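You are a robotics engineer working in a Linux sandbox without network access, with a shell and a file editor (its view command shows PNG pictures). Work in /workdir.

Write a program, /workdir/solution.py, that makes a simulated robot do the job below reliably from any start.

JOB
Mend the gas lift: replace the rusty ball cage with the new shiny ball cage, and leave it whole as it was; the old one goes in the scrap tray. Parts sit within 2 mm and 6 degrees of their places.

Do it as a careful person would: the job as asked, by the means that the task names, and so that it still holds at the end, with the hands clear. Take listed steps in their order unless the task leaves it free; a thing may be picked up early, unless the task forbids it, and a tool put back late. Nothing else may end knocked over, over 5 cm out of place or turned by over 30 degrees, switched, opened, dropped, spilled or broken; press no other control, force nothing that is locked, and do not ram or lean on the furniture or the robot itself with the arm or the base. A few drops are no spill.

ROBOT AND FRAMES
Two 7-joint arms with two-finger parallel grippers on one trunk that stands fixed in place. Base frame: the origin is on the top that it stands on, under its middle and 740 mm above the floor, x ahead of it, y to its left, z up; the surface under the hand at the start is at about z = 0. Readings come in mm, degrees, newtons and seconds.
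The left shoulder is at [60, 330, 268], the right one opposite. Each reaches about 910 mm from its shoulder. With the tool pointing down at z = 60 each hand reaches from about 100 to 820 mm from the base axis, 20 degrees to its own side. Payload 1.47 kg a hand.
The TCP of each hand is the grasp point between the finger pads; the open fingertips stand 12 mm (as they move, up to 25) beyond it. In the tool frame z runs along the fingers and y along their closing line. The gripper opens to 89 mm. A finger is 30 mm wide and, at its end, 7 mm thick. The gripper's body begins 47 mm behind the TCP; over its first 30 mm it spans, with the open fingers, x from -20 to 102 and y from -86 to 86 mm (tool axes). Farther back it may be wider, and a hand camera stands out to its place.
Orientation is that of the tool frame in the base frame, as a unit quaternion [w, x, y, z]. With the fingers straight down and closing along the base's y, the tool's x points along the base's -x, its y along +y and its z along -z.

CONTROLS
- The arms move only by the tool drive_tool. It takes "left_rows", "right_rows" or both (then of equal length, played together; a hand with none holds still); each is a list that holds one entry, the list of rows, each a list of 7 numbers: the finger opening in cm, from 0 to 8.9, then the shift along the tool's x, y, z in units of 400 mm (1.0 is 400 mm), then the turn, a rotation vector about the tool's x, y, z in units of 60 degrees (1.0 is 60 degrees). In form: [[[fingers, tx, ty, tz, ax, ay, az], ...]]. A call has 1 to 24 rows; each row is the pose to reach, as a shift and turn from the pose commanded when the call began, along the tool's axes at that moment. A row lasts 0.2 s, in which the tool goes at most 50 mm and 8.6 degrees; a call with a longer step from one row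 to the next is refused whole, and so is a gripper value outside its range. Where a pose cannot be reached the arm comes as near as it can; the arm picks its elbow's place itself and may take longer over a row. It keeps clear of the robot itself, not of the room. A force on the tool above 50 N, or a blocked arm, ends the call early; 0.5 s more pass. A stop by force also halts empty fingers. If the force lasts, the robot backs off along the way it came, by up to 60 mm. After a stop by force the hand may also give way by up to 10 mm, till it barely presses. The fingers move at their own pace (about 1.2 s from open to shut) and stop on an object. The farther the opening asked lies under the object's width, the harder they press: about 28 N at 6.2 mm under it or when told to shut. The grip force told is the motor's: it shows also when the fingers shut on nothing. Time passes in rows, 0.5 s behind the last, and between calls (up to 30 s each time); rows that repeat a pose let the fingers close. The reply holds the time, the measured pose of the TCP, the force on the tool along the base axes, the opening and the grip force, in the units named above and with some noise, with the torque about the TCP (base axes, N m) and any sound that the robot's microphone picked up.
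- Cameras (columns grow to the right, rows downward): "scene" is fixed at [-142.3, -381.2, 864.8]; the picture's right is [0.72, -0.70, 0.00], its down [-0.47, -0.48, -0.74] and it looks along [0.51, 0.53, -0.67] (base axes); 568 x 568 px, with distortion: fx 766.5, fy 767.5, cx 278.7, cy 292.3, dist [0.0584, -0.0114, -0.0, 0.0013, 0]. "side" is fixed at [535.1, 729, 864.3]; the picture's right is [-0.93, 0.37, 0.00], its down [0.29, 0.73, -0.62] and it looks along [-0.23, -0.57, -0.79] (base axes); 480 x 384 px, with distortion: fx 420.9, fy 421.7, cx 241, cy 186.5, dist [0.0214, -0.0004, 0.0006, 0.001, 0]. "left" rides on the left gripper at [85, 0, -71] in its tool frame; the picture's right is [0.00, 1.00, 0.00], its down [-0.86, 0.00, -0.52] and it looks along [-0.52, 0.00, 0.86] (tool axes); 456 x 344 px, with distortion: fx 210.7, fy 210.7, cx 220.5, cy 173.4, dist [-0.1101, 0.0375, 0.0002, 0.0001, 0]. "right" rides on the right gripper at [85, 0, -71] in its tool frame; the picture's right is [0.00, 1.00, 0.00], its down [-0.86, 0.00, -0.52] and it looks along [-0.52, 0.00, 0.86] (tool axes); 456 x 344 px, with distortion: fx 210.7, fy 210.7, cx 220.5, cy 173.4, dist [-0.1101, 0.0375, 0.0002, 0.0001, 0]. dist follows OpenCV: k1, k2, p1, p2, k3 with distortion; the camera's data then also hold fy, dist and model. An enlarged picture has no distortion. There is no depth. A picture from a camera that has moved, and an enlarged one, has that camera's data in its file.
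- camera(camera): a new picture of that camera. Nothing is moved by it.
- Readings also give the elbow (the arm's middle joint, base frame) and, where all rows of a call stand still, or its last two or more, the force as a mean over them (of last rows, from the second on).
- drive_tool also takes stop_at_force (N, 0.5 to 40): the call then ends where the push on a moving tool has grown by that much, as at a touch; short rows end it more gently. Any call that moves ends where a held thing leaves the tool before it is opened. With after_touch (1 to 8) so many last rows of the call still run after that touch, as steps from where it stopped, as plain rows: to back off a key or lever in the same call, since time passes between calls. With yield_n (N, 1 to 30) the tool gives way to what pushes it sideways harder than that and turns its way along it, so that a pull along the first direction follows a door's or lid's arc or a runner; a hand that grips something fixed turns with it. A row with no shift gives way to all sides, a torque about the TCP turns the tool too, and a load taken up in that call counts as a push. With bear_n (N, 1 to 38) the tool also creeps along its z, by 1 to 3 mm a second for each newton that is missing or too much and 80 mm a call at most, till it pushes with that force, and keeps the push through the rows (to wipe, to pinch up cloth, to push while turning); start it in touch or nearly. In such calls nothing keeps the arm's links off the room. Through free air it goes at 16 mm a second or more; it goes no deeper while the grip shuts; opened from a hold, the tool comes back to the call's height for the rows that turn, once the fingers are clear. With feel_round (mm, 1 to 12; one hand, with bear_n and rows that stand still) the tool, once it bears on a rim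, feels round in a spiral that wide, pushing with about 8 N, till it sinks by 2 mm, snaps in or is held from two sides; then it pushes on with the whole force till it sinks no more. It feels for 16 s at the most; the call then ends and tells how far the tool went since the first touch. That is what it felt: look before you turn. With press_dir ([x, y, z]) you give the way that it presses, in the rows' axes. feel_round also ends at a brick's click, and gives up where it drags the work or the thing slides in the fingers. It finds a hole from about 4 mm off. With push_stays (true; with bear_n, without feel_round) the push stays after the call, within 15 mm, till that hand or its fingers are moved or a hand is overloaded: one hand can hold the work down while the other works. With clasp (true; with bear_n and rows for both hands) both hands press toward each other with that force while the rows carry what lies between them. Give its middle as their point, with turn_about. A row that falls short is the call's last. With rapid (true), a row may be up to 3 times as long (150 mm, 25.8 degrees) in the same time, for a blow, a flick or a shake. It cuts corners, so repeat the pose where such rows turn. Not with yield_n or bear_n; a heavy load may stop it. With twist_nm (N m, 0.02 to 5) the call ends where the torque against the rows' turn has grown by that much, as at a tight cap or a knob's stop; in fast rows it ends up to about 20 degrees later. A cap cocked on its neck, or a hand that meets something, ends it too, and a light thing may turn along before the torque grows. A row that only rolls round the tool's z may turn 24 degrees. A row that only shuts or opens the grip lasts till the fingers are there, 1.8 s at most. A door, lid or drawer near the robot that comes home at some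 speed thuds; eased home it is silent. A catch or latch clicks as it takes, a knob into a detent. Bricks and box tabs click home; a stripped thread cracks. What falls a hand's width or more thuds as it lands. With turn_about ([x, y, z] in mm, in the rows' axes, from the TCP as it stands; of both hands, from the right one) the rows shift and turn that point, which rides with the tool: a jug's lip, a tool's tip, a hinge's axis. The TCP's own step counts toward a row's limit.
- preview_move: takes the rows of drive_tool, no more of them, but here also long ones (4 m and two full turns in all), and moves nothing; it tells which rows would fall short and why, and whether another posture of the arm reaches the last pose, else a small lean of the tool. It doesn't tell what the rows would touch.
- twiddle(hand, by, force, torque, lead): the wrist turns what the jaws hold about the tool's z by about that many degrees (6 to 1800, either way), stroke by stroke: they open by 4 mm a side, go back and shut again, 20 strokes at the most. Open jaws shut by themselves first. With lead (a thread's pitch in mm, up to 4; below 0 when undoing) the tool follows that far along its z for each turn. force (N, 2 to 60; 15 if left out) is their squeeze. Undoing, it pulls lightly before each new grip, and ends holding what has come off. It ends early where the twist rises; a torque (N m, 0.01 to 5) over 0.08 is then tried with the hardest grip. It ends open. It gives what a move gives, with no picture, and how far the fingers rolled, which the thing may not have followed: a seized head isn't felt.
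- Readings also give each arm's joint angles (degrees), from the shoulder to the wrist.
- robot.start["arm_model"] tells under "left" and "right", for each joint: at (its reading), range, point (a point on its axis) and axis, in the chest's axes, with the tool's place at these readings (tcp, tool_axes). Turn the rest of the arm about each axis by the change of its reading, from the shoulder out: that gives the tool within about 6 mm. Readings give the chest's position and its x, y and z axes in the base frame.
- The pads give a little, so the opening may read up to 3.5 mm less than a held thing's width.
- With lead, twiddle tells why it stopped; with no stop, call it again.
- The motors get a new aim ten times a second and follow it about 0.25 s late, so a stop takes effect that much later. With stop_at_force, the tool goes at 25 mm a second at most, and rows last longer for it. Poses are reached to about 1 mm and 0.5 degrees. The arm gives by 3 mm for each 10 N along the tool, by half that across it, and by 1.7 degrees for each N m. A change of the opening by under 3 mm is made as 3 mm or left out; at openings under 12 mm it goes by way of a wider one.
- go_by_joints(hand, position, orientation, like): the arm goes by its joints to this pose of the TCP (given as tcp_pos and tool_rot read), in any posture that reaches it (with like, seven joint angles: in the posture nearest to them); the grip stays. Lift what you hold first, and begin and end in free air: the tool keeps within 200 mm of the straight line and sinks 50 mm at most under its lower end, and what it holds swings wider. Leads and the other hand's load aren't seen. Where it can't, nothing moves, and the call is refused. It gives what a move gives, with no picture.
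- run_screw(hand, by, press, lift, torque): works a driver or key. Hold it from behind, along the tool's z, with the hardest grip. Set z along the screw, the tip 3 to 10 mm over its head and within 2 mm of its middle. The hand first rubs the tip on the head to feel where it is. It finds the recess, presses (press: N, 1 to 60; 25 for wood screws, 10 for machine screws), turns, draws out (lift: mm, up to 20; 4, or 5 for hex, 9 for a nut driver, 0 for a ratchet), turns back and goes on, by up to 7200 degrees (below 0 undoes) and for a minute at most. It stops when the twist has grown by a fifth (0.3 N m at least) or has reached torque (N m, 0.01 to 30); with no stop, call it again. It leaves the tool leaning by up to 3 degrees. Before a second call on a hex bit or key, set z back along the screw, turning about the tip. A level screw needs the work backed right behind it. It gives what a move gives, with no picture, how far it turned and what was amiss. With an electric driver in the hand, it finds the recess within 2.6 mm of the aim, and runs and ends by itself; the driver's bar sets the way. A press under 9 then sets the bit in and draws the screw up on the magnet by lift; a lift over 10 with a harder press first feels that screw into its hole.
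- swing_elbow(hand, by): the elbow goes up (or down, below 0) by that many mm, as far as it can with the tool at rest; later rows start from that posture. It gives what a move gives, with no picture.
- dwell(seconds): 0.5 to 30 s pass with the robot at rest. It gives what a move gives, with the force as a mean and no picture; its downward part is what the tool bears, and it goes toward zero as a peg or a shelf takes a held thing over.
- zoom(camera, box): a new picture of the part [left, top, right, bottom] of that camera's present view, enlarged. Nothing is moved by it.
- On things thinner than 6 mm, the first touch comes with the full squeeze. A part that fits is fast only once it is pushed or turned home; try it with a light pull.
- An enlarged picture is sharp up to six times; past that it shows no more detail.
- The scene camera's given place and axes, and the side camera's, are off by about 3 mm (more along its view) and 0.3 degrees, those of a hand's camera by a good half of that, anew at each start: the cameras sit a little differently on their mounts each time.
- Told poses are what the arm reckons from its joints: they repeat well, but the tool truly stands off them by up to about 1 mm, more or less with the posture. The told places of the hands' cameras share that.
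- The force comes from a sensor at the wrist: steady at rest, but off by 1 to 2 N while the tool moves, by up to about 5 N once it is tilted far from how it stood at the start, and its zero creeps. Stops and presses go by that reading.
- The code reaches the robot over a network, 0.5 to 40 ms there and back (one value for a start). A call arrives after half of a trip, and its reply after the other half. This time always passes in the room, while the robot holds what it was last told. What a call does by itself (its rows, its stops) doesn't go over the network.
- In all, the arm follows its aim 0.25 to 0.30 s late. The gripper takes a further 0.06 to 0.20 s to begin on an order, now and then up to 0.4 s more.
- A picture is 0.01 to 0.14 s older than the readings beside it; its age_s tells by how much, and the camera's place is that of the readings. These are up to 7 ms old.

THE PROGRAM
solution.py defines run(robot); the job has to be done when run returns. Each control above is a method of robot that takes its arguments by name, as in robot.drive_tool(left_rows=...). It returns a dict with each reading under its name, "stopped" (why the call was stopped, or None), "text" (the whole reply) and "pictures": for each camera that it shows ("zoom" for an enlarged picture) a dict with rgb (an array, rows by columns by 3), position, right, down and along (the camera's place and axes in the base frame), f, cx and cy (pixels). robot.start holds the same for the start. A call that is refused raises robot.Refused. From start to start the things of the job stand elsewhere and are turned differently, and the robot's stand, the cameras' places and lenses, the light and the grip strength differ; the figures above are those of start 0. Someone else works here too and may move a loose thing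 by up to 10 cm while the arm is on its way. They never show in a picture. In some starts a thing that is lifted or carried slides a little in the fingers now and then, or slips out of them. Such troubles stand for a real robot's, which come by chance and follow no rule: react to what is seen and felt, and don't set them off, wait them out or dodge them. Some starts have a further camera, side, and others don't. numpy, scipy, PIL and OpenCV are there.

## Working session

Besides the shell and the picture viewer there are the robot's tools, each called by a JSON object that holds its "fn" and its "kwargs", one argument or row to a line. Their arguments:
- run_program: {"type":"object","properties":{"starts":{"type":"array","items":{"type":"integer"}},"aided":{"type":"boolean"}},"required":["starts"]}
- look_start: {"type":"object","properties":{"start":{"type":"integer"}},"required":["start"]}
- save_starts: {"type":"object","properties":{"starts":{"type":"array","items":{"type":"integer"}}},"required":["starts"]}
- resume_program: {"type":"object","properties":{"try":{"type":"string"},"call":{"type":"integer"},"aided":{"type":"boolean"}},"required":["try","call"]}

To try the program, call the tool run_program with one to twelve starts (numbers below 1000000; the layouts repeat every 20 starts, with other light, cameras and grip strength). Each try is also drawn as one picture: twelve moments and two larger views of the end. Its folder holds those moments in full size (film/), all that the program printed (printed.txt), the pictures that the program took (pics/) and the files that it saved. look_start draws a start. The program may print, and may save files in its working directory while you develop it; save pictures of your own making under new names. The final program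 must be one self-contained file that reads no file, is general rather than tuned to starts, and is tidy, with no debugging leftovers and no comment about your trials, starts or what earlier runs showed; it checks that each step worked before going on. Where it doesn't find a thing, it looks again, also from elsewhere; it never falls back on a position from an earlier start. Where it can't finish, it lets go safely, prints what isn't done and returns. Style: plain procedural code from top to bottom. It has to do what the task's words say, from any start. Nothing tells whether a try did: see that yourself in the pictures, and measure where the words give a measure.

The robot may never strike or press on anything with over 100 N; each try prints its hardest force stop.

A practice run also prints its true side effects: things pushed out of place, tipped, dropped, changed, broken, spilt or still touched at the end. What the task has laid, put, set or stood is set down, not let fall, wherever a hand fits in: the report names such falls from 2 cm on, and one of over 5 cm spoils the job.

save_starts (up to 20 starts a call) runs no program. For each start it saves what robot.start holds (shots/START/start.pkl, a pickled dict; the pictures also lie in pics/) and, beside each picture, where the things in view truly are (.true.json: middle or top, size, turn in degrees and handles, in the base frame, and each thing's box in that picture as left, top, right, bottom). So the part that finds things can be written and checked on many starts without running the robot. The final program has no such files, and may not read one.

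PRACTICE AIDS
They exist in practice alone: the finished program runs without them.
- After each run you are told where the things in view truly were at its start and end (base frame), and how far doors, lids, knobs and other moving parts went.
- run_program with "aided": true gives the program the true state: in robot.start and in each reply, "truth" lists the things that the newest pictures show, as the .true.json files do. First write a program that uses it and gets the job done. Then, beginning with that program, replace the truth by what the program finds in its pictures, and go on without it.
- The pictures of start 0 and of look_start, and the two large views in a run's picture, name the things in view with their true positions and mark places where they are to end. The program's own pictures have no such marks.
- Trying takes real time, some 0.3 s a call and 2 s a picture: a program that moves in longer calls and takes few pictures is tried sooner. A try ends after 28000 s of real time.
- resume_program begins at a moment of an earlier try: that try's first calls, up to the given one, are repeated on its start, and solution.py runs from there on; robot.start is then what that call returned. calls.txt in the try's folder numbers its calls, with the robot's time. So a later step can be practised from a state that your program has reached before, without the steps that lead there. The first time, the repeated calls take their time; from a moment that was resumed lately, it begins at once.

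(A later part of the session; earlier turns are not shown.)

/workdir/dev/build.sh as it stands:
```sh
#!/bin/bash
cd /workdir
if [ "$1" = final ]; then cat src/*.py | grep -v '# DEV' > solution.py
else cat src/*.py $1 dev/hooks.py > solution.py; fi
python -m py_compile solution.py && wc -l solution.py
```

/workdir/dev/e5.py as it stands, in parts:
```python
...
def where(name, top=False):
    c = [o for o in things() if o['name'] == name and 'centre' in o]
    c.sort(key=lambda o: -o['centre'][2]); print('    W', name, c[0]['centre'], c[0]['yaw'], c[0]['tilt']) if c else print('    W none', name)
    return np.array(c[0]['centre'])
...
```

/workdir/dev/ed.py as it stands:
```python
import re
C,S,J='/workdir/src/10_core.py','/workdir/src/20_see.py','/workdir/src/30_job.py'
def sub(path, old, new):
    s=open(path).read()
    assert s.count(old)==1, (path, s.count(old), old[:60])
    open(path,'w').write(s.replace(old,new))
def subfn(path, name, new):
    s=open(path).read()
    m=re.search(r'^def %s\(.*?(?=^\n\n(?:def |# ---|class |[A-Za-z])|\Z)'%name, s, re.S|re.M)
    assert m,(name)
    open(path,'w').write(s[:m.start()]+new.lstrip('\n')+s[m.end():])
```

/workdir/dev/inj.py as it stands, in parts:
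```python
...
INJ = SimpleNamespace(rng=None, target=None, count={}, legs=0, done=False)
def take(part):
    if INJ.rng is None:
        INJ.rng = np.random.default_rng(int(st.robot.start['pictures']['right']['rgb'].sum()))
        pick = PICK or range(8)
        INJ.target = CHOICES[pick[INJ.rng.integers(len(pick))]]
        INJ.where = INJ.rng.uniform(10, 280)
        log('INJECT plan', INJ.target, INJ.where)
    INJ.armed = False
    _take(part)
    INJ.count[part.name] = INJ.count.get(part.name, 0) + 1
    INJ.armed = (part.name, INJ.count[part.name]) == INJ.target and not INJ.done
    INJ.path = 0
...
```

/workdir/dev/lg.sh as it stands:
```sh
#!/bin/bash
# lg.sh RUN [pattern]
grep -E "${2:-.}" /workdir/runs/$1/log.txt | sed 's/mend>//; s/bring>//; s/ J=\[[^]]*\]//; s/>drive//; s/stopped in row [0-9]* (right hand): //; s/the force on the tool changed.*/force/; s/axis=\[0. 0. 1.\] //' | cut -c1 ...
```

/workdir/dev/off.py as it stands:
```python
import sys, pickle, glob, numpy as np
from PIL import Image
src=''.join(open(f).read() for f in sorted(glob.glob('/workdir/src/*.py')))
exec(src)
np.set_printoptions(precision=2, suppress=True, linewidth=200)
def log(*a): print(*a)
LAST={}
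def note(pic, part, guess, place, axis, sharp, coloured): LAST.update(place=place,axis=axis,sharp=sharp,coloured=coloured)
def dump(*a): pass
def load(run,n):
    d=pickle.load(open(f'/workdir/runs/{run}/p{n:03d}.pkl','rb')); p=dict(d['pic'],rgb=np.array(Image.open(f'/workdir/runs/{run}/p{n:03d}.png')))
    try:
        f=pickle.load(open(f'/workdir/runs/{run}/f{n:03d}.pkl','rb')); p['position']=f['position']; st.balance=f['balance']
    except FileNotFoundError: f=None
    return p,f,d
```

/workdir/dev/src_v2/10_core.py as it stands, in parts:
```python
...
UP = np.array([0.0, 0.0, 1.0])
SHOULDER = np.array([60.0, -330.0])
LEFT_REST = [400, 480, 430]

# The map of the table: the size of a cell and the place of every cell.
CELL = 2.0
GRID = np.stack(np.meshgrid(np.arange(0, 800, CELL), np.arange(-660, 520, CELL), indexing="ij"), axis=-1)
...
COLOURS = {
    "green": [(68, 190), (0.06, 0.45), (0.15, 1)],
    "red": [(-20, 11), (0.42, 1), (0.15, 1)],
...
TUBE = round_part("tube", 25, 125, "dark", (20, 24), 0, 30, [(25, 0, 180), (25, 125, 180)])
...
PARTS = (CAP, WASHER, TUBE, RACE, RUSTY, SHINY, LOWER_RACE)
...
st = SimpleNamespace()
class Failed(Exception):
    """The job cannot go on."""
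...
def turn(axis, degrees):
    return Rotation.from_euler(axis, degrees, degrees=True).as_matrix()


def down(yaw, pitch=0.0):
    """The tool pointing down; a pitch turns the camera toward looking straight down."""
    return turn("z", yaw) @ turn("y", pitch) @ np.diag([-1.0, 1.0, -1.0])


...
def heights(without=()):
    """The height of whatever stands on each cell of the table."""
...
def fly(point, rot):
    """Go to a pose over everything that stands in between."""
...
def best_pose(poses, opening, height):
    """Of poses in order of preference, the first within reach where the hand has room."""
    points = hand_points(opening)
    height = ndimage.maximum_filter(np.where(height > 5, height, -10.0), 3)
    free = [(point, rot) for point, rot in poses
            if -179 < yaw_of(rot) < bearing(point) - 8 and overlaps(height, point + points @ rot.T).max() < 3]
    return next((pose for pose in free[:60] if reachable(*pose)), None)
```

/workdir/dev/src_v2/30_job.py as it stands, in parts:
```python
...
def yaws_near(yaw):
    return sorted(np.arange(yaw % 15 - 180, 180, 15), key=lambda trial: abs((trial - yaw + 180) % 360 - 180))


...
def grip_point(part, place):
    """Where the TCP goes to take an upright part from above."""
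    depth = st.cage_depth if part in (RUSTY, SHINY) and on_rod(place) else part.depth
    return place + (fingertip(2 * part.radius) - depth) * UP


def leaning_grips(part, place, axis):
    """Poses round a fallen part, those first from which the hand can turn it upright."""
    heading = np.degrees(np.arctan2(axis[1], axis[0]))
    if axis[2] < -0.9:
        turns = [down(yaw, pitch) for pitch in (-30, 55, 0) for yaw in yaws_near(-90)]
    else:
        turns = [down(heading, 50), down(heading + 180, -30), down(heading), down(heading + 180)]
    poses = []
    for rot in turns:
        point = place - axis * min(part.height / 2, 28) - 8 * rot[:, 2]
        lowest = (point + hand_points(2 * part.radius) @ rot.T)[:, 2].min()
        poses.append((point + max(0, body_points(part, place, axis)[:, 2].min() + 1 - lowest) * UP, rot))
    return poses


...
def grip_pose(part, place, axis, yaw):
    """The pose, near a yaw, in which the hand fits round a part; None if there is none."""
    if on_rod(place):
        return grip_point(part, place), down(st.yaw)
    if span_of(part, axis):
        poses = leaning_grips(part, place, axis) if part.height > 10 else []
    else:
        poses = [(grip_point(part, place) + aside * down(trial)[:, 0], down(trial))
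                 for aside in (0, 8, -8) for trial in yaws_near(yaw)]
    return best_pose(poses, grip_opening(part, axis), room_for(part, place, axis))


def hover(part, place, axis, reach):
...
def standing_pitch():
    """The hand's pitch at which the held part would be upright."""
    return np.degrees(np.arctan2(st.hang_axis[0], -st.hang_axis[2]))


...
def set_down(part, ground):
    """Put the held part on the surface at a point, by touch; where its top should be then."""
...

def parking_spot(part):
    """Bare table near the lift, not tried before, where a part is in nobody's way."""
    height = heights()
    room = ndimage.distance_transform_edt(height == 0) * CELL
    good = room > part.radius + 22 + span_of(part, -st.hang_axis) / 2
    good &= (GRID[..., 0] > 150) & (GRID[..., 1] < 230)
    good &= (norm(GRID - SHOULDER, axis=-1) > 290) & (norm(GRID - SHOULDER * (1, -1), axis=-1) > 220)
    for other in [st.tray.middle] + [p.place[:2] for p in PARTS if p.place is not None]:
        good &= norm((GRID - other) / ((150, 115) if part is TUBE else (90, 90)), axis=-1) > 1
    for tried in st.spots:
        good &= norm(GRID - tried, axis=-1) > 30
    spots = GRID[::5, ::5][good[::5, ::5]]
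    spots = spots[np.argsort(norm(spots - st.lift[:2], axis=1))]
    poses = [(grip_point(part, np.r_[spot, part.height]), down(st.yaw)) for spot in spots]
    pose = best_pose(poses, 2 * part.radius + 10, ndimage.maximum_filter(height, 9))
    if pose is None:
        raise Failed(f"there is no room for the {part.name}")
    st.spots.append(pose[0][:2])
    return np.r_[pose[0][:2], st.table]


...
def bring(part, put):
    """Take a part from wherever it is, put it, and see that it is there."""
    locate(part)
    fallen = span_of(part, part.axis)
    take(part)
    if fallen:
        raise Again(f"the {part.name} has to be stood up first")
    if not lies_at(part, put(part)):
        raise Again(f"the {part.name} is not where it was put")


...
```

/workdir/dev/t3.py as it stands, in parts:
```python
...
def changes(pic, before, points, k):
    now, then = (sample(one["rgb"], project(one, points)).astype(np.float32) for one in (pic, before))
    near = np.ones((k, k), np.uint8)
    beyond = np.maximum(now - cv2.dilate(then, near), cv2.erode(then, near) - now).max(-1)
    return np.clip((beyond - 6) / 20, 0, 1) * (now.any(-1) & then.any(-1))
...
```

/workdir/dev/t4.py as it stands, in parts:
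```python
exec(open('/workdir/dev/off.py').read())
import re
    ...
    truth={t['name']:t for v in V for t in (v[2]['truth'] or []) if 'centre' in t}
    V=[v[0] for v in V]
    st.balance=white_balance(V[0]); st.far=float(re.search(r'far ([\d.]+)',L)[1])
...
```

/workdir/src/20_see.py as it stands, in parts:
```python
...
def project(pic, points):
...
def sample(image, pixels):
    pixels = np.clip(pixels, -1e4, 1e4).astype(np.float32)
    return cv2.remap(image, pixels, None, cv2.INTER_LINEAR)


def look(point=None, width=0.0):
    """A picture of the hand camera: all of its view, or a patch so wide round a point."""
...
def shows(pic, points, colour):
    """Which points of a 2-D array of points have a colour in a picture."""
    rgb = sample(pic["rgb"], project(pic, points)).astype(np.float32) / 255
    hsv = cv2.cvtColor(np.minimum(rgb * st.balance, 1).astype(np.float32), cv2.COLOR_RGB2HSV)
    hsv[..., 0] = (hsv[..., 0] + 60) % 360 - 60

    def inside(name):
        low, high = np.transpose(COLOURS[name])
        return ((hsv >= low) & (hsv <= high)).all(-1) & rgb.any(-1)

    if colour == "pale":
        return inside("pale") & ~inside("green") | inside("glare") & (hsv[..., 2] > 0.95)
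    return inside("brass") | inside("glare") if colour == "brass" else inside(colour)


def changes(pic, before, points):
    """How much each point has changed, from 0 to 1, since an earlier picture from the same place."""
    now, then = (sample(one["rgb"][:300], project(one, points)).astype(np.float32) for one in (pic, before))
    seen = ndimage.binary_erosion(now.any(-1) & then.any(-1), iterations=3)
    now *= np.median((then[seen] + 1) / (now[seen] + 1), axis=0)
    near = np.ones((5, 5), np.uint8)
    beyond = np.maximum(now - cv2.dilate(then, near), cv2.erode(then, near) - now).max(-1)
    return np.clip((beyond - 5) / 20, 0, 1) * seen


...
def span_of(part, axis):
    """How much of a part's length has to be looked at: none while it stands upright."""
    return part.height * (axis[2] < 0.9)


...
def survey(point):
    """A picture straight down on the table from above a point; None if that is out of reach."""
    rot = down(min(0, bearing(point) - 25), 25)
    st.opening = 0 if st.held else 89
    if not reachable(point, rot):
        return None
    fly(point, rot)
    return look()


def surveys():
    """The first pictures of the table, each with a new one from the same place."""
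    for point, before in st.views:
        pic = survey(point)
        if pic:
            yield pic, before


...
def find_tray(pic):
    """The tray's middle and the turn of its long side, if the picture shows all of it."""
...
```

```bash
cd /workdir; cat > /tmp/e.py <<'EOF'
import sys; sys.path.insert(0,'/workdir/dev')
from ed import *
sub(S,'''    hsv = cv2.cvtColor(np.minimum(rgb * st.balance, 1).astype(np.float32), cv2.COLOR_RGB2HSV)
''','''    balanced = np.where(rgb > 0.96, 1, np.minimum(rgb * st.balance, 1))
    hsv = cv2.cvtColor(balanced.astype(np.float32), cv2.COLOR_RGB2HSV)
''')
sub(C,'"green": [(68, 190), (0.06, 0.45), (0.15, 1)],','"green": [(68, 190), (0.07, 0.45), (0.15, 1)],')
sub(S,'sample(one["rgb"][:300], project(one, points))','sample(one["rgb"], project(one, points))')
sub(S,'''    fly(point, rot)
    return look()
''','''    fly(point, rot)
    pic = look()
    return dict(pic, rgb=pic["rgb"][:GRIPPER_ROW])
''')
sub(C,'''LEFT_REST = [400, 480, 430]
''','''LEFT_REST = [400, 480, 430]
GRIPPER_ROW = 300       # below this row the hand camera shows the gripper's body
''')
EOF
python /tmp/e.py; sed -i 's/    V=\[v\[0\] for v in V\]/    V=[dict(v[0],rgb=v[0]["rgb"][:300]) for v in V]/; s/st.far=float.*/st.far=max(GRID[shows(p,level(0),"green").sum(1)*CELL>100,0,0].max() for p in V); print("far",st.far-truth["lift tube"]["centre"][0],end="")/' dev/t4.py;  python dev/t4.py 030_start6{0..9} 030_start7{0,1} 027_start41 025_start{13..19} | sed 's/balance *\[[^]]*\]//'
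```

```text
    far 419.0   leaflet 0.9514518846955223 030_start60 under 3 wrist clearance 58
    far 421.0   leaflet 0.8663502365578689 030_start61 under 1 wrist clearance 58
    far 417.0   leaflet 0.970480156841413 030_start62 under 0 wrist clearance 58
    far 417.0   leaflet 0.9457463110872473 030_start63 under 0 wrist clearance 58
    far 419.0   leaflet 0.9569133660781022 030_start64 under 3 wrist clearance 58
    far 419.0   leaflet 0.9668929649039224 030_start65 under 0 wrist clearance 58
    far 419.0   leaflet 0.919255237388234 030_start66 under 4 wrist clearance 58
    far 419.0   leaflet 0.9796300959735857 030_start67 under 2 wrist clearance 58
    far 417.0   leaflet 0.9785489435850083 030_start68 under 0 wrist clearance 58
    far 419.0   leaflet 0.9535727884680761 030_start69 under 0 wrist clearance 58
    far 423.0   leaflet 0.9447683642709815 030_start70 under 5 wrist clearance 58
    far 415.0   leaflet 0.8385609927629937 030_start71 under 0 wrist clearance 58
    far 421.0   leaflet 0.9056437026875409 027_start41 under 1 wrist clearance 58
    far 415.0   leaflet 0.9433363931007906 025_start13 under 0 wrist clearance 58
    far 419.0   leaflet 0.9783354748300925 025_start14 under 0 wrist clearance 58
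    far 419.0   leaflet 0.9564425103692115 025_start15 under 0 wrist clearance 58
    far 415.0   leaflet 0.959285714285714 025_start16 under 0 wrist clearance 58
    far 419.0   leaflet 0.9456930603748263 025_start17 under 0 wrist clearance 58
    far 423.0   leaflet 0.906264864713618 025_start18 under 4 wrist clearance 58
    far 423.0   leaflet 0.972617459561242 025_start19 under 0 wrist clearance 58
```

View /workdir/pics/a.png

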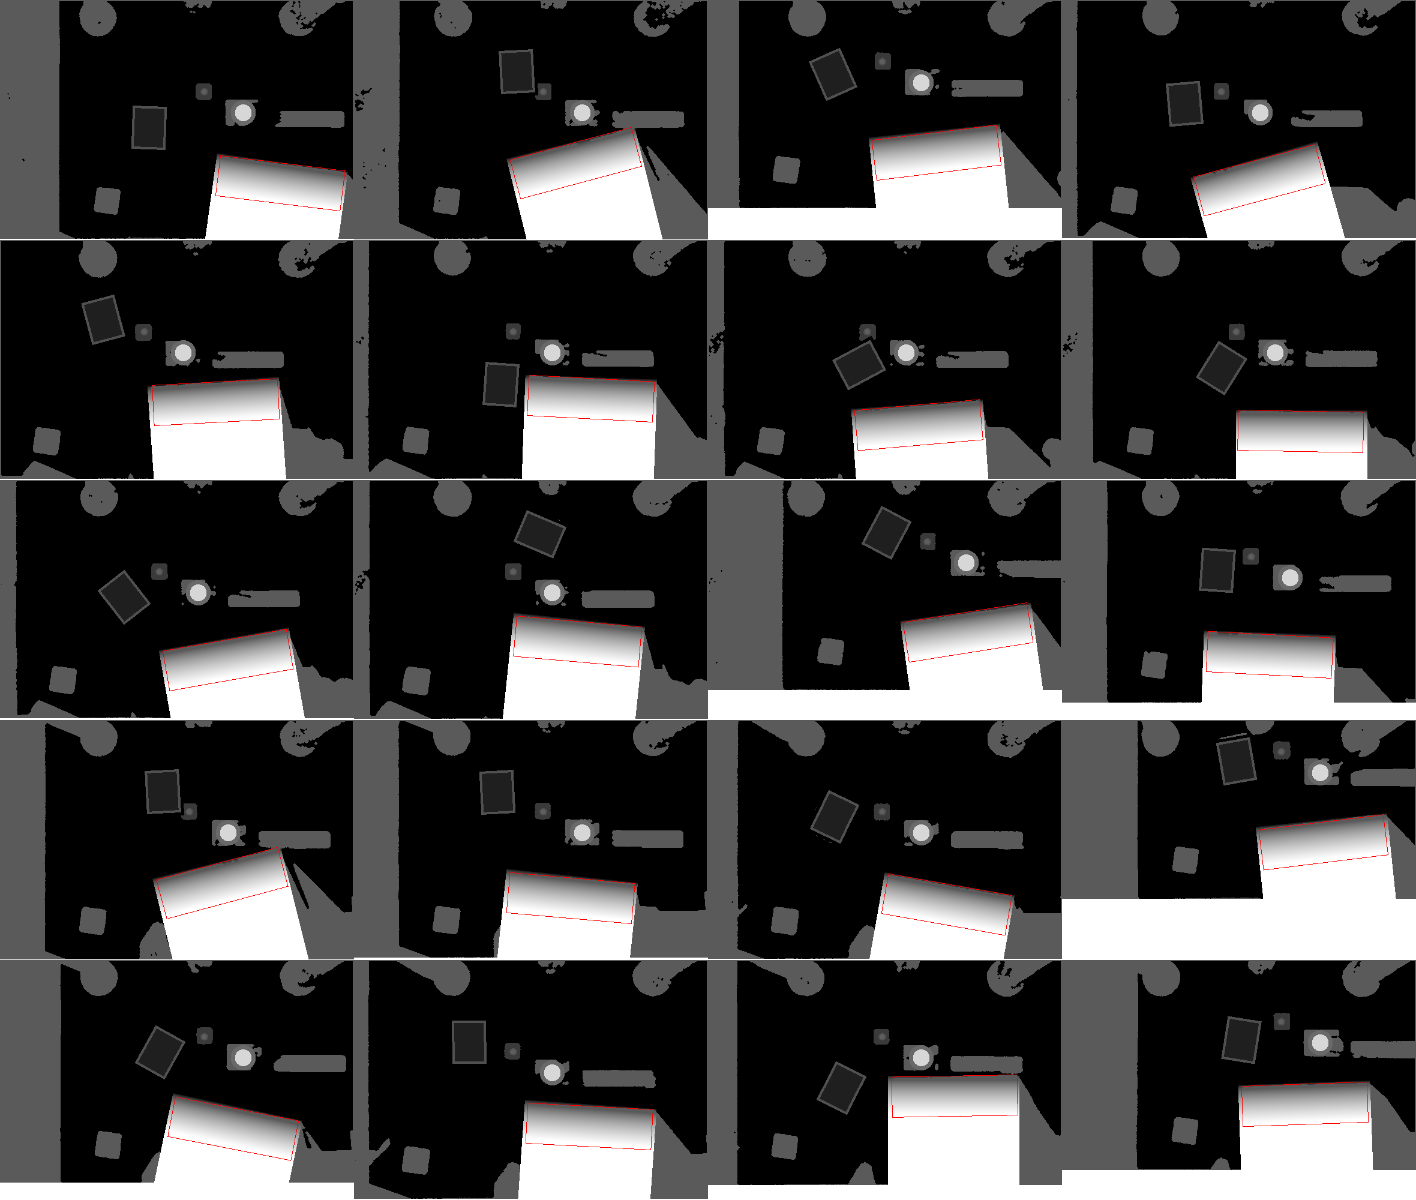

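```bash
cd /workdir; cat > /tmp/e.py <<'EOF'
import sys; sys.path.insert(0,'/workdir/dev')
from ed import *
subfn(J,'parking_spot','''def parking_spot(part):
    """Bare table near the lift where a part is in nobody's way; spots tried before come late."""
    height = heights()
    room = ndimage.distance_transform_edt(height == 0) * CELL
    good = room > part.radius + 22 + span_of(part, -st.hang_axis) / 2
    good &= (GRID[..., 0] > 150) & (GRID[..., 1] < 230)
    good &= (norm(GRID - SHOULDER, axis=-1) > 290) & (norm(GRID - SHOULDER * (1, -1), axis=-1) > 220)
    spots = GRID[::5, ::5][good[::5, ::5]]
    cost = norm(spots - st.lift[:2], axis=1)
    for other in [st.lift, st.tray.middle] + [p.place for p in PARTS if p.place is not None]:
        cost += 5000 * np.maximum(0, 1 - norm((spots - other[:2]) / ((150, 115) if part is TUBE else 90), axis=1))
    for tried in st.spots:
        cost += 100 * (norm(spots - tried, axis=1) < 30)
    poses = [(grip_point(part, np.r_[spot, part.height]), down(st.yaw)) for spot in spots[np.argsort(cost)]]
    pose = best_pose(poses, 2 * part.radius + 10, ndimage.maximum_filter(height, 9))
    if pose is None:
        raise Failed(f"there is no room for the {part.name}")
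    st.spots.append(pose[0][:2])
    return np.r_[pose[0][:2], st.table]
''')
subfn(J,'scrap','''def tray_spot(part):
    """A point on the tray's floor where the hand has room, and the hand's turn there."""
    for aside in ((0, 0), (0, 15), (0, -15), (30, 0), (-30, 0)):
        spot = np.r_[st.tray.middle, st.table + 4] + turn("z", st.tray.yaw)[:, :2] @ aside
        pose = grip_pose(part, spot + part.height * UP, UP, st.yaw)
        if pose:
            return spot, pose[1]
    raise Failed("the hand does not get into the scrap tray")


def scrap(part):
    """Lay the held part in the tray, after a look at where the tray is now."""
    for _ in range(4):
        spot, rot = tray_spot(part)
        fly(spot + 150 * UP, rot)
        tray = find_tray(look()) or next(filter(None, (find_tray(pic) for pic, _ in surveys())), None)
        if not tray:
            raise Failed("the scrap tray is gone")
        moved, st.tray = norm(tray.middle - st.tray.middle), tray
        if moved < 15:
            break
    return set_down(part, tray_spot(part)[0])
''')
sub(J,'''    """Poses round a fallen part, those first from which the hand can turn it upright."""
    heading = np.degrees(np.arctan2(axis[1], axis[0]))
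    if axis[2] < -0.9:
''','''    """Slanted poses round a tall part; for a fallen one, those first that let the hand stand it up."""
    heading = np.degrees(np.arctan2(axis[1], axis[0]))
    if abs(axis[2]) > 0.9:
''')
sub(J,'''    if span_of(part, axis):
        poses = leaning_grips(part, place, axis) if part.height > 10 else []
    else:
        poses = [(grip_point(part, place) + aside * down(trial)[:, 0], down(trial))
                 for aside in (0, 8, -8) for trial in yaws_near(yaw)]
    return''','''    poses = [(grip_point(part, place) + aside * down(trial)[:, 0], down(trial))
             for aside in (0, 8, -8) for trial in yaws_near(yaw) if axis[2] > 0.9]
    if part.height > 10:
        poses += leaning_grips(part, place, axis)
    return''')
sub(J,'''    fallen = span_of(part, part.axis)
    take(part)
    if fallen:
''','''    take(part)
    if abs(standing_pitch()) > 15:
''')
EOF
python /tmp/e.py; sed -i 's/^PICK = .*/PICK = [1, 6]/' dev/inj.py; dev/build.sh dev/inj.py
```

```text
1242 solution.py
```

{"fn": "run_program", "kwargs": {
  "starts": [62,65,72,73,74,75,76,77],
  "aided": true
}}

```text
start 62: the program ran to its end; ended at 400 s after 367 calls; force stops 0; side effects: none; picture: runs/031_start62/film.png
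truly, at the start (base frame, mm): shiny ball cage middle [205.0, -80.0, 25.0], turned -90.0 degrees; lift tube middle [275.0, 50.0, 107.0], turned -90.0 degrees; end washer middle [275.0, 50.0, 171.0], turned -90.0 degrees; retaining cap middle [275.0, 50.0, 183.0], turned -90.0 degrees; scrap tray top [247.0, -244.0, 4.0], turned -66.0 degrees; leaflet middle [536.0, 104.0, 133.0], turned -83.0 degrees; scrap tray middle [247.0, -244.0, 13.0], turned -66.0 degrees
truly, at the end (base frame, mm): shiny ball cage middle [275.0, 50.0, 160.0], turned -88.0 degrees; lift tube middle [276.0, 50.0, 107.0], turned -88.0 degrees; end washer middle [273.0, 54.0, 186.0], turned -116.0 degrees; retaining cap middle [350.0, -20.0, 9.0], turned -89.0 degrees; rusty ball cage middle [248.0, -247.0, 7.0], turned -86.0 degrees; scrap tray top [247.0, -244.0, 4.0], turned -66.0 degrees; scrap tray middle [247.0, -244.0, 13.0], turned -66.0 degrees; pen pot middle [595.0, 540.0, 49.0], turned -90.0 degrees
Once more: the rusty cage did not come free.
Once more: the rusty cage did not come free.
Once more: the rusty cage did not come free.
Once more: the tube slipped out of the fingers.
Stopped: the end washer was not found within reach. Not done: seating the end washer, seating the cap, the last look.

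start 65: the program ran to its end; ended at 236 s after 399 calls; force stops 0; side effects: gl tube is still touched; picture: runs/031_start65/film.png
truly, at the start (base frame, mm): shiny ball cage middle [305.0, -130.0, 25.0], turned -90.0 degrees; lift tube middle [375.0, 0.0, 107.0], turned -90.0 degrees; end washer middle [375.0, 0.0, 171.0], turned -90.0 degrees; retaining cap middle [375.0, 0.0, 183.0], turned -90.0 degrees; scrap tray top [481.0, -171.0, 4.0], turned -94.0 degrees; leaflet middle [556.0, 127.0, 133.0], turned -93.0 degrees
truly, at the end (base frame, mm): shiny ball cage middle [305.0, -130.0, 25.0], turned -90.0 degrees; bearing race middle [375.0, 0.0, 165.0], turned -90.0 degrees; lift tube middle [35.0, 74.0, 25.0], turned -140.0 degrees; end washer middle [337.0, 520.0, 2.0], turned -41.0 degrees; retaining cap middle [271.0, 10.0, 9.0], turned -90.0 degrees; scrap tray top [481.0, -171.0, 4.0], turned -94.0 degrees
Once more: the tube slipped out of the fingers.
Once more: the tube lay in a tight place.
Once more: the tube lay in a tight place.
Once more: the tube lay in a tight place.
Once more: the tube lay in a tight place.
Once more: the tube lay in a tight place.
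Once more: the tube lay in a tight place.
Once more: the tube lay in a tight place.
Once more: the tube lay in a tight place.
Once more: the tube lay in a tight place.
Once more: the tube lay in a tight place.
Once more: the tube lay in a tight place.
Once more: the tube lay in a tight place.
Once more: the tube lay in a tight place.
Stopped: it went amiss too often. Not done: taking off the tube, taking off the upper race, scrapping the rusty cage, seating the lower race, seating the shiny cage, seating the upper race, seating the tube, seating the end washer, seating the cap, the last look.

start 72: the program ran to its end; ended at 482 s after 440 calls; force stops 0; side effects: none; picture: runs/031_start72/film.png
truly, at the start (base frame, mm): shiny ball cage middle [305.0, -30.0, 25.0], turned -90.0 degrees; lift tube middle [375.0, 100.0, 107.0], turned -90.0 degrees; end washer middle [375.0, 100.0, 171.0], turned -90.0 degrees; retaining cap middle [375.0, 100.0, 183.0], turned -90.0 degrees; scrap tray top [300.0, -146.0, 4.0], turned -60.0 degrees; scrap tray middle [300.0, -146.0, 13.0], turned -60.0 degrees
truly, at the end (base frame, mm): shiny ball cage middle [375.0, 100.0, 160.0], turned -88.0 degrees; lift tube middle [375.0, 100.0, 107.0], turned -102.0 degrees; end washer middle [375.0, 100.0, 171.0], turned -89.0 degrees; retaining cap middle [375.0, 100.0, 183.0], turned -89.0 degrees; rusty ball cage middle [301.0, -150.0, 7.0], turned -84.0 degrees; scrap tray top [300.0, -146.0, 4.0], turned -60.0 degrees; scrap tray middle [300.0, -146.0, 13.0], turned -60.0 degrees
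Once more: the tube slipped out of the fingers.
Once more: the tube has to be stood up first.
solution.py:458: RuntimeWarning: invalid value encountered in scalar divide
  log('   mouth', part.name, inner, outer, round(inner / outer, 2), 'seen', round(view @ toward / norm(view), 2))  # DEV
Once more: the tube has to be stood up first.
Once more: the rusty cage did not come free.
Once more: the rusty cage did not come free.
Once more: the rusty cage did not come free.
Once more: the rusty cage did not come free.
Done.

start 73: the program ran to its end; ended at 307 s after 280 calls; force stops 0; side effects: none; picture: runs/031_start73/film.png
truly, at the start (base frame, mm): shiny ball cage middle [305.0, -30.0, 25.0], turned -90.0 degrees; lift tube middle [375.0, 100.0, 107.0], turned -90.0 degrees; end washer middle [375.0, 100.0, 171.0], turned -90.0 degrees; retaining cap middle [375.0, 100.0, 183.0], turned -90.0 degrees; scrap tray top [240.0, -183.0, 4.0], turned -87.0 degrees
truly, at the end (base frame, mm): shiny ball cage middle [375.0, 100.0, 160.0], turned -90.0 degrees; lift tube middle [375.0, 100.0, 107.0], turned -87.0 degrees; end washer middle [375.0, 100.0, 171.0], turned -87.0 degrees; retaining cap middle [375.0, 100.0, 183.0], turned -89.0 degrees; rusty ball cage middle [239.0, -182.0, 7.0], turned -89.0 degrees; scrap tray top [240.0, -183.0, 4.0], turned -87.0 degrees; scrap tray middle [240.0, -183.0, 13.0], turned -87.0 degrees
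Once more: the tube slipped out of the fingers.
Done.

start 74: the program ran to its end; ended at 414 s after 380 calls; force stops 0; side effects: none; picture: runs/031_start74/film.png
truly, at the start (base frame, mm): shiny ball cage middle [305.0, -80.0, 25.0], turned -90.0 degrees; lift tube middle [375.0, 50.0, 107.0], turned -90.0 degrees; end washer middle [375.0, 50.0, 171.0], turned -90.0 degrees; retaining cap middle [375.0, 50.0, 183.0], turned -90.0 degrees; scrap tray top [322.0, -239.0, 4.0], turned -116.0 degrees; scrap tray middle [322.0, -239.0, 13.0], turned -116.0 degrees; leaflet middle [642.0, 130.0, 133.0], turned -100.0 degrees
truly, at the end (base frame, mm): shiny ball cage middle [375.0, 50.0, 160.0], turned -88.0 degrees; lift tube middle [375.0, 50.0, 107.0], turned -87.0 degrees; end washer middle [375.0, 50.0, 171.0], turned -85.0 degrees; retaining cap middle [375.0, 50.0, 183.0], turned -89.0 degrees; rusty ball cage middle [326.0, -241.0, 7.0], turned -88.0 degrees; scrap tray top [322.0, -239.0, 4.0], turned -116.0 degrees; scrap tray middle [322.0, -239.0, 13.0], turned -116.0 degrees
Once more: the rusty cage did not come free.
Once more: the tube slipped out of the fingers.
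Once more: the washer had shifted on the tube.
Done.

start 75: the program ran to its end; ended at 355 s after 318 calls; force stops 0; side effects: none; picture: runs/031_start75/film.png
truly, at the start (base frame, mm): shiny ball cage middle [105.0, 70.0, 25.0], turned -90.0 degrees; lift tube middle [175.0, 200.0, 107.0], turned -90.0 degrees; end washer middle [175.0, 200.0, 171.0], turned -90.0 degrees; retaining cap middle [175.0, 200.0, 183.0], turned -90.0 degrees; scrap tray top [137.0, -79.0, 4.0], turned -80.0 degrees; leaflet middle [435.0, 214.0, 133.0], turned -83.0 degrees
truly, at the end (base frame, mm): shiny ball cage middle [175.0, 200.0, 160.0], turned -87.0 degrees; lift tube middle [175.0, 200.0, 107.0], turned -88.0 degrees; end washer middle [175.0, 200.0, 171.0], turned -87.0 degrees; retaining cap middle [175.0, 200.0, 183.0], turned -89.0 degrees; rusty ball cage middle [138.0, -82.0, 7.0], turned -86.0 degrees; scrap tray top [137.0, -79.0, 4.0], turned -80.0 degrees; scrap tray middle [137.0, -79.0, 13.0], turned -80.0 degrees; sticky notes middle [465.0, -250.0, 5.0], turned -98.0 degrees; leaflet middle [435.0, 214.0, 133.0], turned -83.0 degrees
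Once more: the tube slipped out of the fingers.
Once more: the rusty cage did not come free.
Once more: the rusty cage did not come free.
Done.

start 76: the program ran to its end; ended at 352 s after 302 calls; force stops 0; side effects: none; picture: runs/031_start76/film.png
truly, at the start (base frame, mm): shiny ball cage middle [255.0, 20.0, 25.0], turned -90.0 degrees; lift tube middle [325.0, 150.0, 107.0], turned -90.0 degrees; end washer middle [325.0, 150.0, 171.0], turned -90.0 degrees; retaining cap middle [325.0, 150.0, 183.0], turned -90.0 degrees; scrap tray top [307.0, -127.0, 4.0], turned -119.0 degrees
truly, at the end (base frame, mm): rubber buffer middle [325.0, 150.0, 145.0], turned -88.0 degrees; bearing race middle [325.0, 150.0, 156.0], turned -88.0 degrees; shiny ball cage middle [325.0, 150.0, 160.0], turned -88.0 degrees; bearing race middle [325.0, 150.0, 165.0], turned -89.0 degrees; lift tube middle [443.0, 134.0, 25.0], turned -9.0 degrees; end washer middle [504.0, 270.0, 2.0], turned 22.0 degrees; retaining cap middle [413.0, 218.0, 9.0], turned -95.0 degrees; rusty ball cage middle [312.0, -130.0, 7.0], turned -90.0 degrees; scrap tray top [307.0, -127.0, 4.0], turned -119.0 degrees; leaflet middle [589.0, 111.0, 133.0], turned -101.0 degrees; scrap tray middle [307.0, -127.0, 13.0], turned -119.0 degrees
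Once more: the tube slipped out of the fingers.
Once more: the tube lay in a tight place.
Stopped: the tube was not found within reach. Not done: seating the tube, seating the end washer, seating the cap, the last look.

start 77: the program ran to its end; ended at 326 s after 298 calls; force stops 0; side effects: none; picture: runs/031_start77/film.png
truly, at the start (base frame, mm): shiny ball cage middle [305.0, -130.0, 25.0], turned -90.0 degrees; lift tube middle [375.0, 0.0, 107.0], turned -90.0 degrees; end washer middle [375.0, 0.0, 171.0], turned -90.0 degrees; retaining cap middle [375.0, 0.0, 183.0], turned -90.0 degrees; scrap tray top [273.0, -277.0, 4.0], turned -89.0 degrees; scrap tray middle [273.0, -277.0, 13.0], turned -89.0 degrees; leaflet middle [582.0, 122.0, 133.0], turned -93.0 degrees
truly, at the end (base frame, mm): shiny ball cage middle [375.0, 0.0, 160.0], turned -90.0 degrees; lift tube middle [375.0, -1.0, 107.0], turned -87.0 degrees; end washer middle [375.0, 0.0, 171.0], turned -82.0 degrees; retaining cap middle [375.0, 0.0, 183.0], turned -89.0 degrees; rusty ball cage middle [272.0, -277.0, 7.0], turned -91.0 degrees; scrap tray top [273.0, -276.0, 4.0], turned -89.0 degrees; scrap tray middle [273.0, -276.0, 13.0], turned -89.0 degrees
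Once more: the tube slipped out of the fingers.
Once more: the rusty cage did not come free.
Done.
```

```bash
cd /workdir; dev/lg.sh 031_start65 '.' 210 | awk '/INJECT drop/{f=1} f' | grep -v preview | head -70; dev/lg.sh 031_start65 '.' 210 | tail -12; dev/lg.sh 031_start65 preview 250 | head -5
```

```text
INJECT drop tube [352.5  48.2 335. ]
#75 [76.3] attempt>park>set_down>fly>drive r p=[352.4, 47.9, 335.9] ypr=[-7.6  0.1  0.2] F=[0.2, -0.4, -0.3] g=58.0/0.0 >> heard: thud, thud
#76 [77.8] attempt>park>set_down>fly>drive r p=[352.4, 47.8, 335.7] ypr=[-7.6  0.2  0.1] F=[0.3, -0.4, -0.3] g=0.0/22.9
AGAIN the tube slipped out of the fingers
#77 [79.0] attempt>let_go>set_fingers>drive r p=[352.4, 47.9, 335.7] ypr=[-7.6  0.2  0.1] F=[0.4, -0.3, -0.4] g=10.0/0.0
#78 [80.3] attempt>let_go>move_z>drive r p=[351.2, 47.9, 375.5] ypr=[-7.6  0.1  0.2] F=[0.2, -0.4, -0.4] g=10.0/0.1
#80 [82.2] attempt>locate>search>surveys>survey>fly>drive r p=[299.9, -100.0, 369.8] ypr=[ 0.3 25.1  0.4] F=[0.3, -0.2, -0.8] g=88.4/0.1
#81   pic p016 attempt>locate>search>surveys>survey
#82   pic p017 attempt>locate>search>sightings
   FIT p017 tube guess=[ 58.    62.   125.14] got=[ 52.27  67.59 116.79] sharp=0.50 col=0.64
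   FIT p017 tube guess=[120.5   62.    25.14] got=[74.08 28.18 21.82] axis=[ 0.65 -0.76  0.  ] sharp=0.80 col=0.90
   mouth tube 164.0 160.0 1.02 seen 0.52
#83   pic p018 attempt>locate>search>sightings
   FIT p018 tube guess=[420.    16.   125.14] got=[434.4    9.29 139.62] sharp=0.36 col=0.45
   FIT p018 tube guess=[482.5   16.    25.14] got=[472.21   0.26  20.29] axis=[1.   0.01 0.  ] sharp=0.52 col=0.74
   mouth tube 217.5 230.5 0.94 seen 0.33
#84   pic p019 attempt>locate>search>sightings
   FIT p019 tube guess=[102.    -2.   125.14] got=[100.54  13.2  115.54] sharp=0.41 col=0.80
   FIT p019 tube guess=[164.5   -2.    25.14] got=[ 83.91 -46.43  54.71] axis=[-0. -1.  0.] sharp=0.31 col=0.87
#85   pic p020 attempt>locate>search>sightings
   FIT p020 tube guess=[  4.   118.   125.14] got=[ 19.55  92.47 127.43] sharp=0.31 col=0.00
   FIT p020 tube guess=[ 66.5  118.    25.14] got=[ -4.09 128.22  55.46] axis=[-0.66  0.75  0.  ] sharp=0.39 col=0.84
   mouth tube 167.5 185.0 0.91 seen 0.56
#86   pic p021 attempt>locate>search>sightings
   FIT p021 tube guess=[ 558.   -412.    125.14] got=[ 521.93 -398.22  133.68] sharp=0.21 col=1.00
   FIT p021 tube guess=[ 620.5  -412.     25.14] got=[ 606.11 -332.24   27.48] axis=[0.44 0.9  0.  ] sharp=0.38 col=1.00
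   mouth tube 165.0 178.0 0.93 seen 0.19
#88 [96.7] attempt>locate>search>inspect>hover>fly>drive r p=[32.1, 74.5, 199.3] ypr=[85.5  0.   0. ] F=[-0.1, -0.5, -0.2] g=66.4/0.1
#89   pic p022 attempt>locate>search>inspect>hover
   FIT p022 tube guess=[ 33.39  75.62 122.09] got=[24.51 81.07 94.58] sharp=0.27 col=0.35
   FIT p022 tube guess=[95.89 75.62 22.09] got=[75.03 31.93 14.86] axis=[ 0.64 -0.77  0.  ] sharp=0.62 col=0.71
   mouth tube 162.0 162.5 1.0 seen 0.23
#91 [98.8] attempt>locate>search>inspect>hover>fly>drive r p=[34.1, 79.4, 162.5] ypr=[84.9  0.2  0.1] F=[0.1, -0.6, -0.3] g=66.4/0.1
#92   pic p023 attempt>locate>search>inspect>hover
   FIT p023 tube guess=[ 34.97  79.91 115.12] got=[ 36.66  80.28 115.53] sharp=0.18 col=0.23
   FIT p023 tube guess=[97.47 79.91 15.12] got=[74.31 32.41 15.23] axis=[ 0.64 -0.77  0.  ] sharp=0.62 col=0.78
   mouth tube 139.0 140.0 0.99 seen 0.25
#106 [100.6] attempt>take>take>grip>drag_clear>fly>drive r p=[33.8, 79.7, 99.7] ypr=[82.9  0.2 -0. ] F=[0.1, -0.4, -0.3] g=0.0/21.9
#107 [102.7] attempt>take>take>grip>drag_clear>lower>move_z>drive r p=[33.2, 80.3, 74.5] ypr=[82.9  0.2 -0. ] F=[0.0, -0.8, 0.6] g=0.0/22.3 STOP force
#108 [103.7] attempt>take>take>grip>drag_clear>lower>move_z>drive r p=[33.2, 80.1, 74.6] ypr=[82.9  0.2 -0. ] F=[-0.2, -0.4, 0.3] g=0.0/22.1 STOP force
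#109 [104.8] attempt>take>take>grip>drag_clear>move_z>drive r p=[34.0, 80.0, 104.5] ypr=[82.9  0.2 -0. ] F=[0.0, -0.6, -0.5] g=0.0/22.2
AGAIN the tube lay in a tight place
#110 [106.2] attempt>let_go>set_fingers>drive r p=[34.0, 80.0, 104.4] ypr=[82.9  0.2 -0. ] F=[0.0, -0.5, -0.5] g=10.0/0.0
#111 [107.5] attempt>let_go>move_z>drive r p=[33.3, 80.2, 144.4] ypr=[82.9  0.2 -0. ] F=[0.0, -0.5, -0.2] g=10.0/0.0
#113 [109.0] attempt>locate>inspect>hover>fly>drive r p=[35.0, 80.7, 162.5] ypr=[84.7 -0.2  0. ] F=[0.0, -0.6, -0.2] g=66.4/0.1
#114   pic p024 attempt>locate>inspect>hover
   FIT p024 tube guess=[ 34.44  80.54 115.5 ] got=[ 37.88  79.51 115.33] sharp=0.20 col=0.24
   FIT p024 tube guess=[96.94 80.54 15.5 ] got=[74.85 33.39 14.79] axis=[ 0.65 -0.76  0.  ] sharp=0.65 col=0.71
   mouth tube 161.0 163.0 0.99 seen 0.25
#128 [110.9] attempt>take>take>grip>drag_clear>fly>drive r p=[34.9, 81.4, 98.9] ypr=[82.5 -0.2  0.1] F=[-0.1, -0.6, -0.2] g=0.0/14.3
#129 [112.9] attempt>take>take>grip>drag_clear>lower>move_z>drive r p=[35.1, 81.6, 74.7] ypr=[82.5 -0.2  0.1] F=[-0.2, -0.6, 0.5] g=0.0/22.5 STOP force
#130 [113.9] attempt>take>take>grip>drag_clear>lower>move_z>drive r p=[35.3, 81.9, 74.6] ypr=[82.5 -0.2  0.1] F=[0.0, -0.3, 0.4] g=0.0/23.0 STOP force
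#131 [115.1] attempt>take>take>grip>drag_clear>move_z>drive r p=[34.8, 82.0, 104.7] ypr=[82.5 -0.2  0.1] F=[0.3, -0.5, -0.1] g=0.0/22.6
AGAIN the tube lay in a tight place
#132 [116.2] attempt>let_go>set_fingers>drive r p=[34.8, 82.0, 104.7] ypr=[82.5 -0.2  0.1] F=[0.4, -0.4, -0.1] g=10.0/0.1
#133 [117.6] attempt>let_go>move_z>drive r p=[35.3, 81.4, 145.1] ypr=[82.5 -0.2  0.1] F=[-0.2, -0.5, -0.2] g=10.0/0.0
#135 [118.5] attempt>locate>inspect>hover>fly>drive r p=[34.5, 81.3, 163.1] ypr=[85.4  0.1  0.1] F=[0.0, -0.5, -0.2] g=66.4/0.7
#136   pic p025 attempt>locate>inspect>hover
   FIT p025 tube guess=[ 34.45  81.08 115.05] got=[ 38.49  77.99 117.79] sharp=0.18 col=0.23
   FIT p025 tube guess=[96.95 81.08 15.05] got=[74.79 31.79 16.43] axis=[ 0.64 -0.77  0.  ] sharp=0.62 col=0.68
   mouth tube 163.0 169.5 0.96 seen 0.25
#150 [120.3] attempt>take>take>grip>drag_clear>fly>drive r p=[34.8, 79.3, 100.2] ypr=[82.6 -0.2  0. ] F=[0.0, -0.5, -0.3] g=0.0/18.5
#151 [122.5] attempt>take>take>grip>drag_clear>lower>move_z>drive r p=[35.0, 80.5, 74.6] ypr=[82.6 -0.1  0.1] F=[0.1, -1.0, 0.6] g=0.0/22.1 STOP force
#152 [123.5] attempt>take>take>grip>drag_clear>lower>move_z>drive r p=[35.4, 80.6, 74.6] ypr=[82.6 -0.2  0. ] F=[0.0, -0.8, 0.2] g=0.0/22.1 STOP force
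#153 [124.4] attempt>take>take>grip>drag_clear>move_z>drive r p=[35.5, 80.2, 104.6] ypr=[82.6 -0.2  0.1] F=[0.3, -0.6, -0.5] g=0.0/22.6
AGAIN the tube lay in a tight place
#154 [125.5] attempt>let_go>set_fingers>drive r p=[35.5, 80.2, 104.6] ypr=[82.6 -0.2  0.1] F=[0.4, -0.6, -0.5] g=10.0/0.0
#155 [126.7] attempt>let_go>move_z>drive r p=[35.5, 81.1, 144.6] ypr=[82.6 -0.2  0.1] F=[0.1, -0.6, -0.4] g=10.0/0.1
#157 [128.2] attempt>locate>inspect>hover>fly>drive r p=[34.6, 79.9, 164.3] ypr=[85.1 -0.2  0. ] F=[0.0, -0.6, -0.3] g=65.7/0.0
#158   pic p026 attempt>locate>inspect>hover
#389   preview right hand would fall short: row 2 (row 2: the arm would meet the robot's body; short by 98.0 mm and 0.0 degrees; no clear posture reaches the last pose from here; it does with the tool turned by
#390   preview right hand would fall short: row 1, 2 (row 1: joint 1, 7 at its end (1 is at the shoulder); short by 29.0 mm and 144.0 degrees; another posture of the arm reaches the last pose)
#392 [227.2] attempt>take>take>grip>drag_clear>fly>drive r p=[33.8, 81.3, 97.8] ypr=[82.6 -0.1  0.1] F=[-0.5, -0.1, -0.7] g=0.0/15.2
#393 [229.2] attempt>take>take>grip>drag_clear>lower>move_z>drive r p=[34.4, 81.7, 74.4] ypr=[82.6  0.   0.2] F=[-0.2, -0.7, 0.4] g=0.0/22.5 STOP force
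#394 [230.2] attempt>take>take>grip>drag_clear>lower>move_z>drive r p=[35.1, 82.1, 74.6] ypr=[82.6 -0.1  0.1] F=[0.0, -0.5, -0.2] g=0.0/22.3 STOP force
#395 [231.4] attempt>take>take>grip>drag_clear>move_z>drive r p=[34.5, 82.1, 104.5] ypr=[82.7 -0.1  0.1] F=[-0.1, -0.3, -0.7] g=0.0/22.8
AGAIN the tube lay in a tight place
#396 [232.5] attempt>let_go>set_fingers>drive r p=[34.5, 82.1, 104.4] ypr=[82.7 -0.1  0.1] F=[0.0, -0.4, -0.6] g=10.0/0.0
#397 [233.8] attempt>let_go>move_z>drive r p=[34.7, 81.7, 144.3] ypr=[82.7 -0.1  0.1] F=[-0.4, -0.1, -0.6] g=10.0/0.1
FAILED it went amiss too often
#398 [235.0] give_up>let_go>set_fingers>drive r p=[34.8, 81.7, 144.2] ypr=[82.7 -0.1  0.1] F=[-0.3, -0.1, -0.5] g=20.0/0.0
#399 [236.3] give_up>let_go>move_z>drive r p=[34.5, 81.9, 184.5] ypr=[82.6 -0.2  0.1] F=[-0.3, -0.3, -0.2] g=20.0/0.2
#93   preview right hand would fall short: row 1, 2 (row 1: the arm would meet the robot's body; short by 30.0 mm and 73.0 degrees; no clear posture reaches the last pose from here; it does with the tool turned by 
#94   preview right hand would fall short: row 1, 2 (row 1: the arm would meet the robot's body; short by 31.0 mm and 89.0 degrees; no clear posture reaches the last pose from here; it does with the tool turned by 
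#95   preview right hand would fall short: row 1, 2 (row 1: the arm would meet the robot's body; short by 28.0 mm and 58.0 degrees; no clear posture reaches the last pose from here; it does with the tool turned by 
#96   preview right hand would fall short: row 1, 2 (row 1: the arm would meet the robot's body; short by 32.0 mm and 104.0 degrees; no clear posture reaches the last pose from here; it does with the tool turned by
#97   preview right hand would fall short: row 1, 2 (row 1: the arm would meet the robot's body; short by 26.0 mm and 43.0 degrees; no clear posture reaches the last pose from here; it does with the tool turned by 
```

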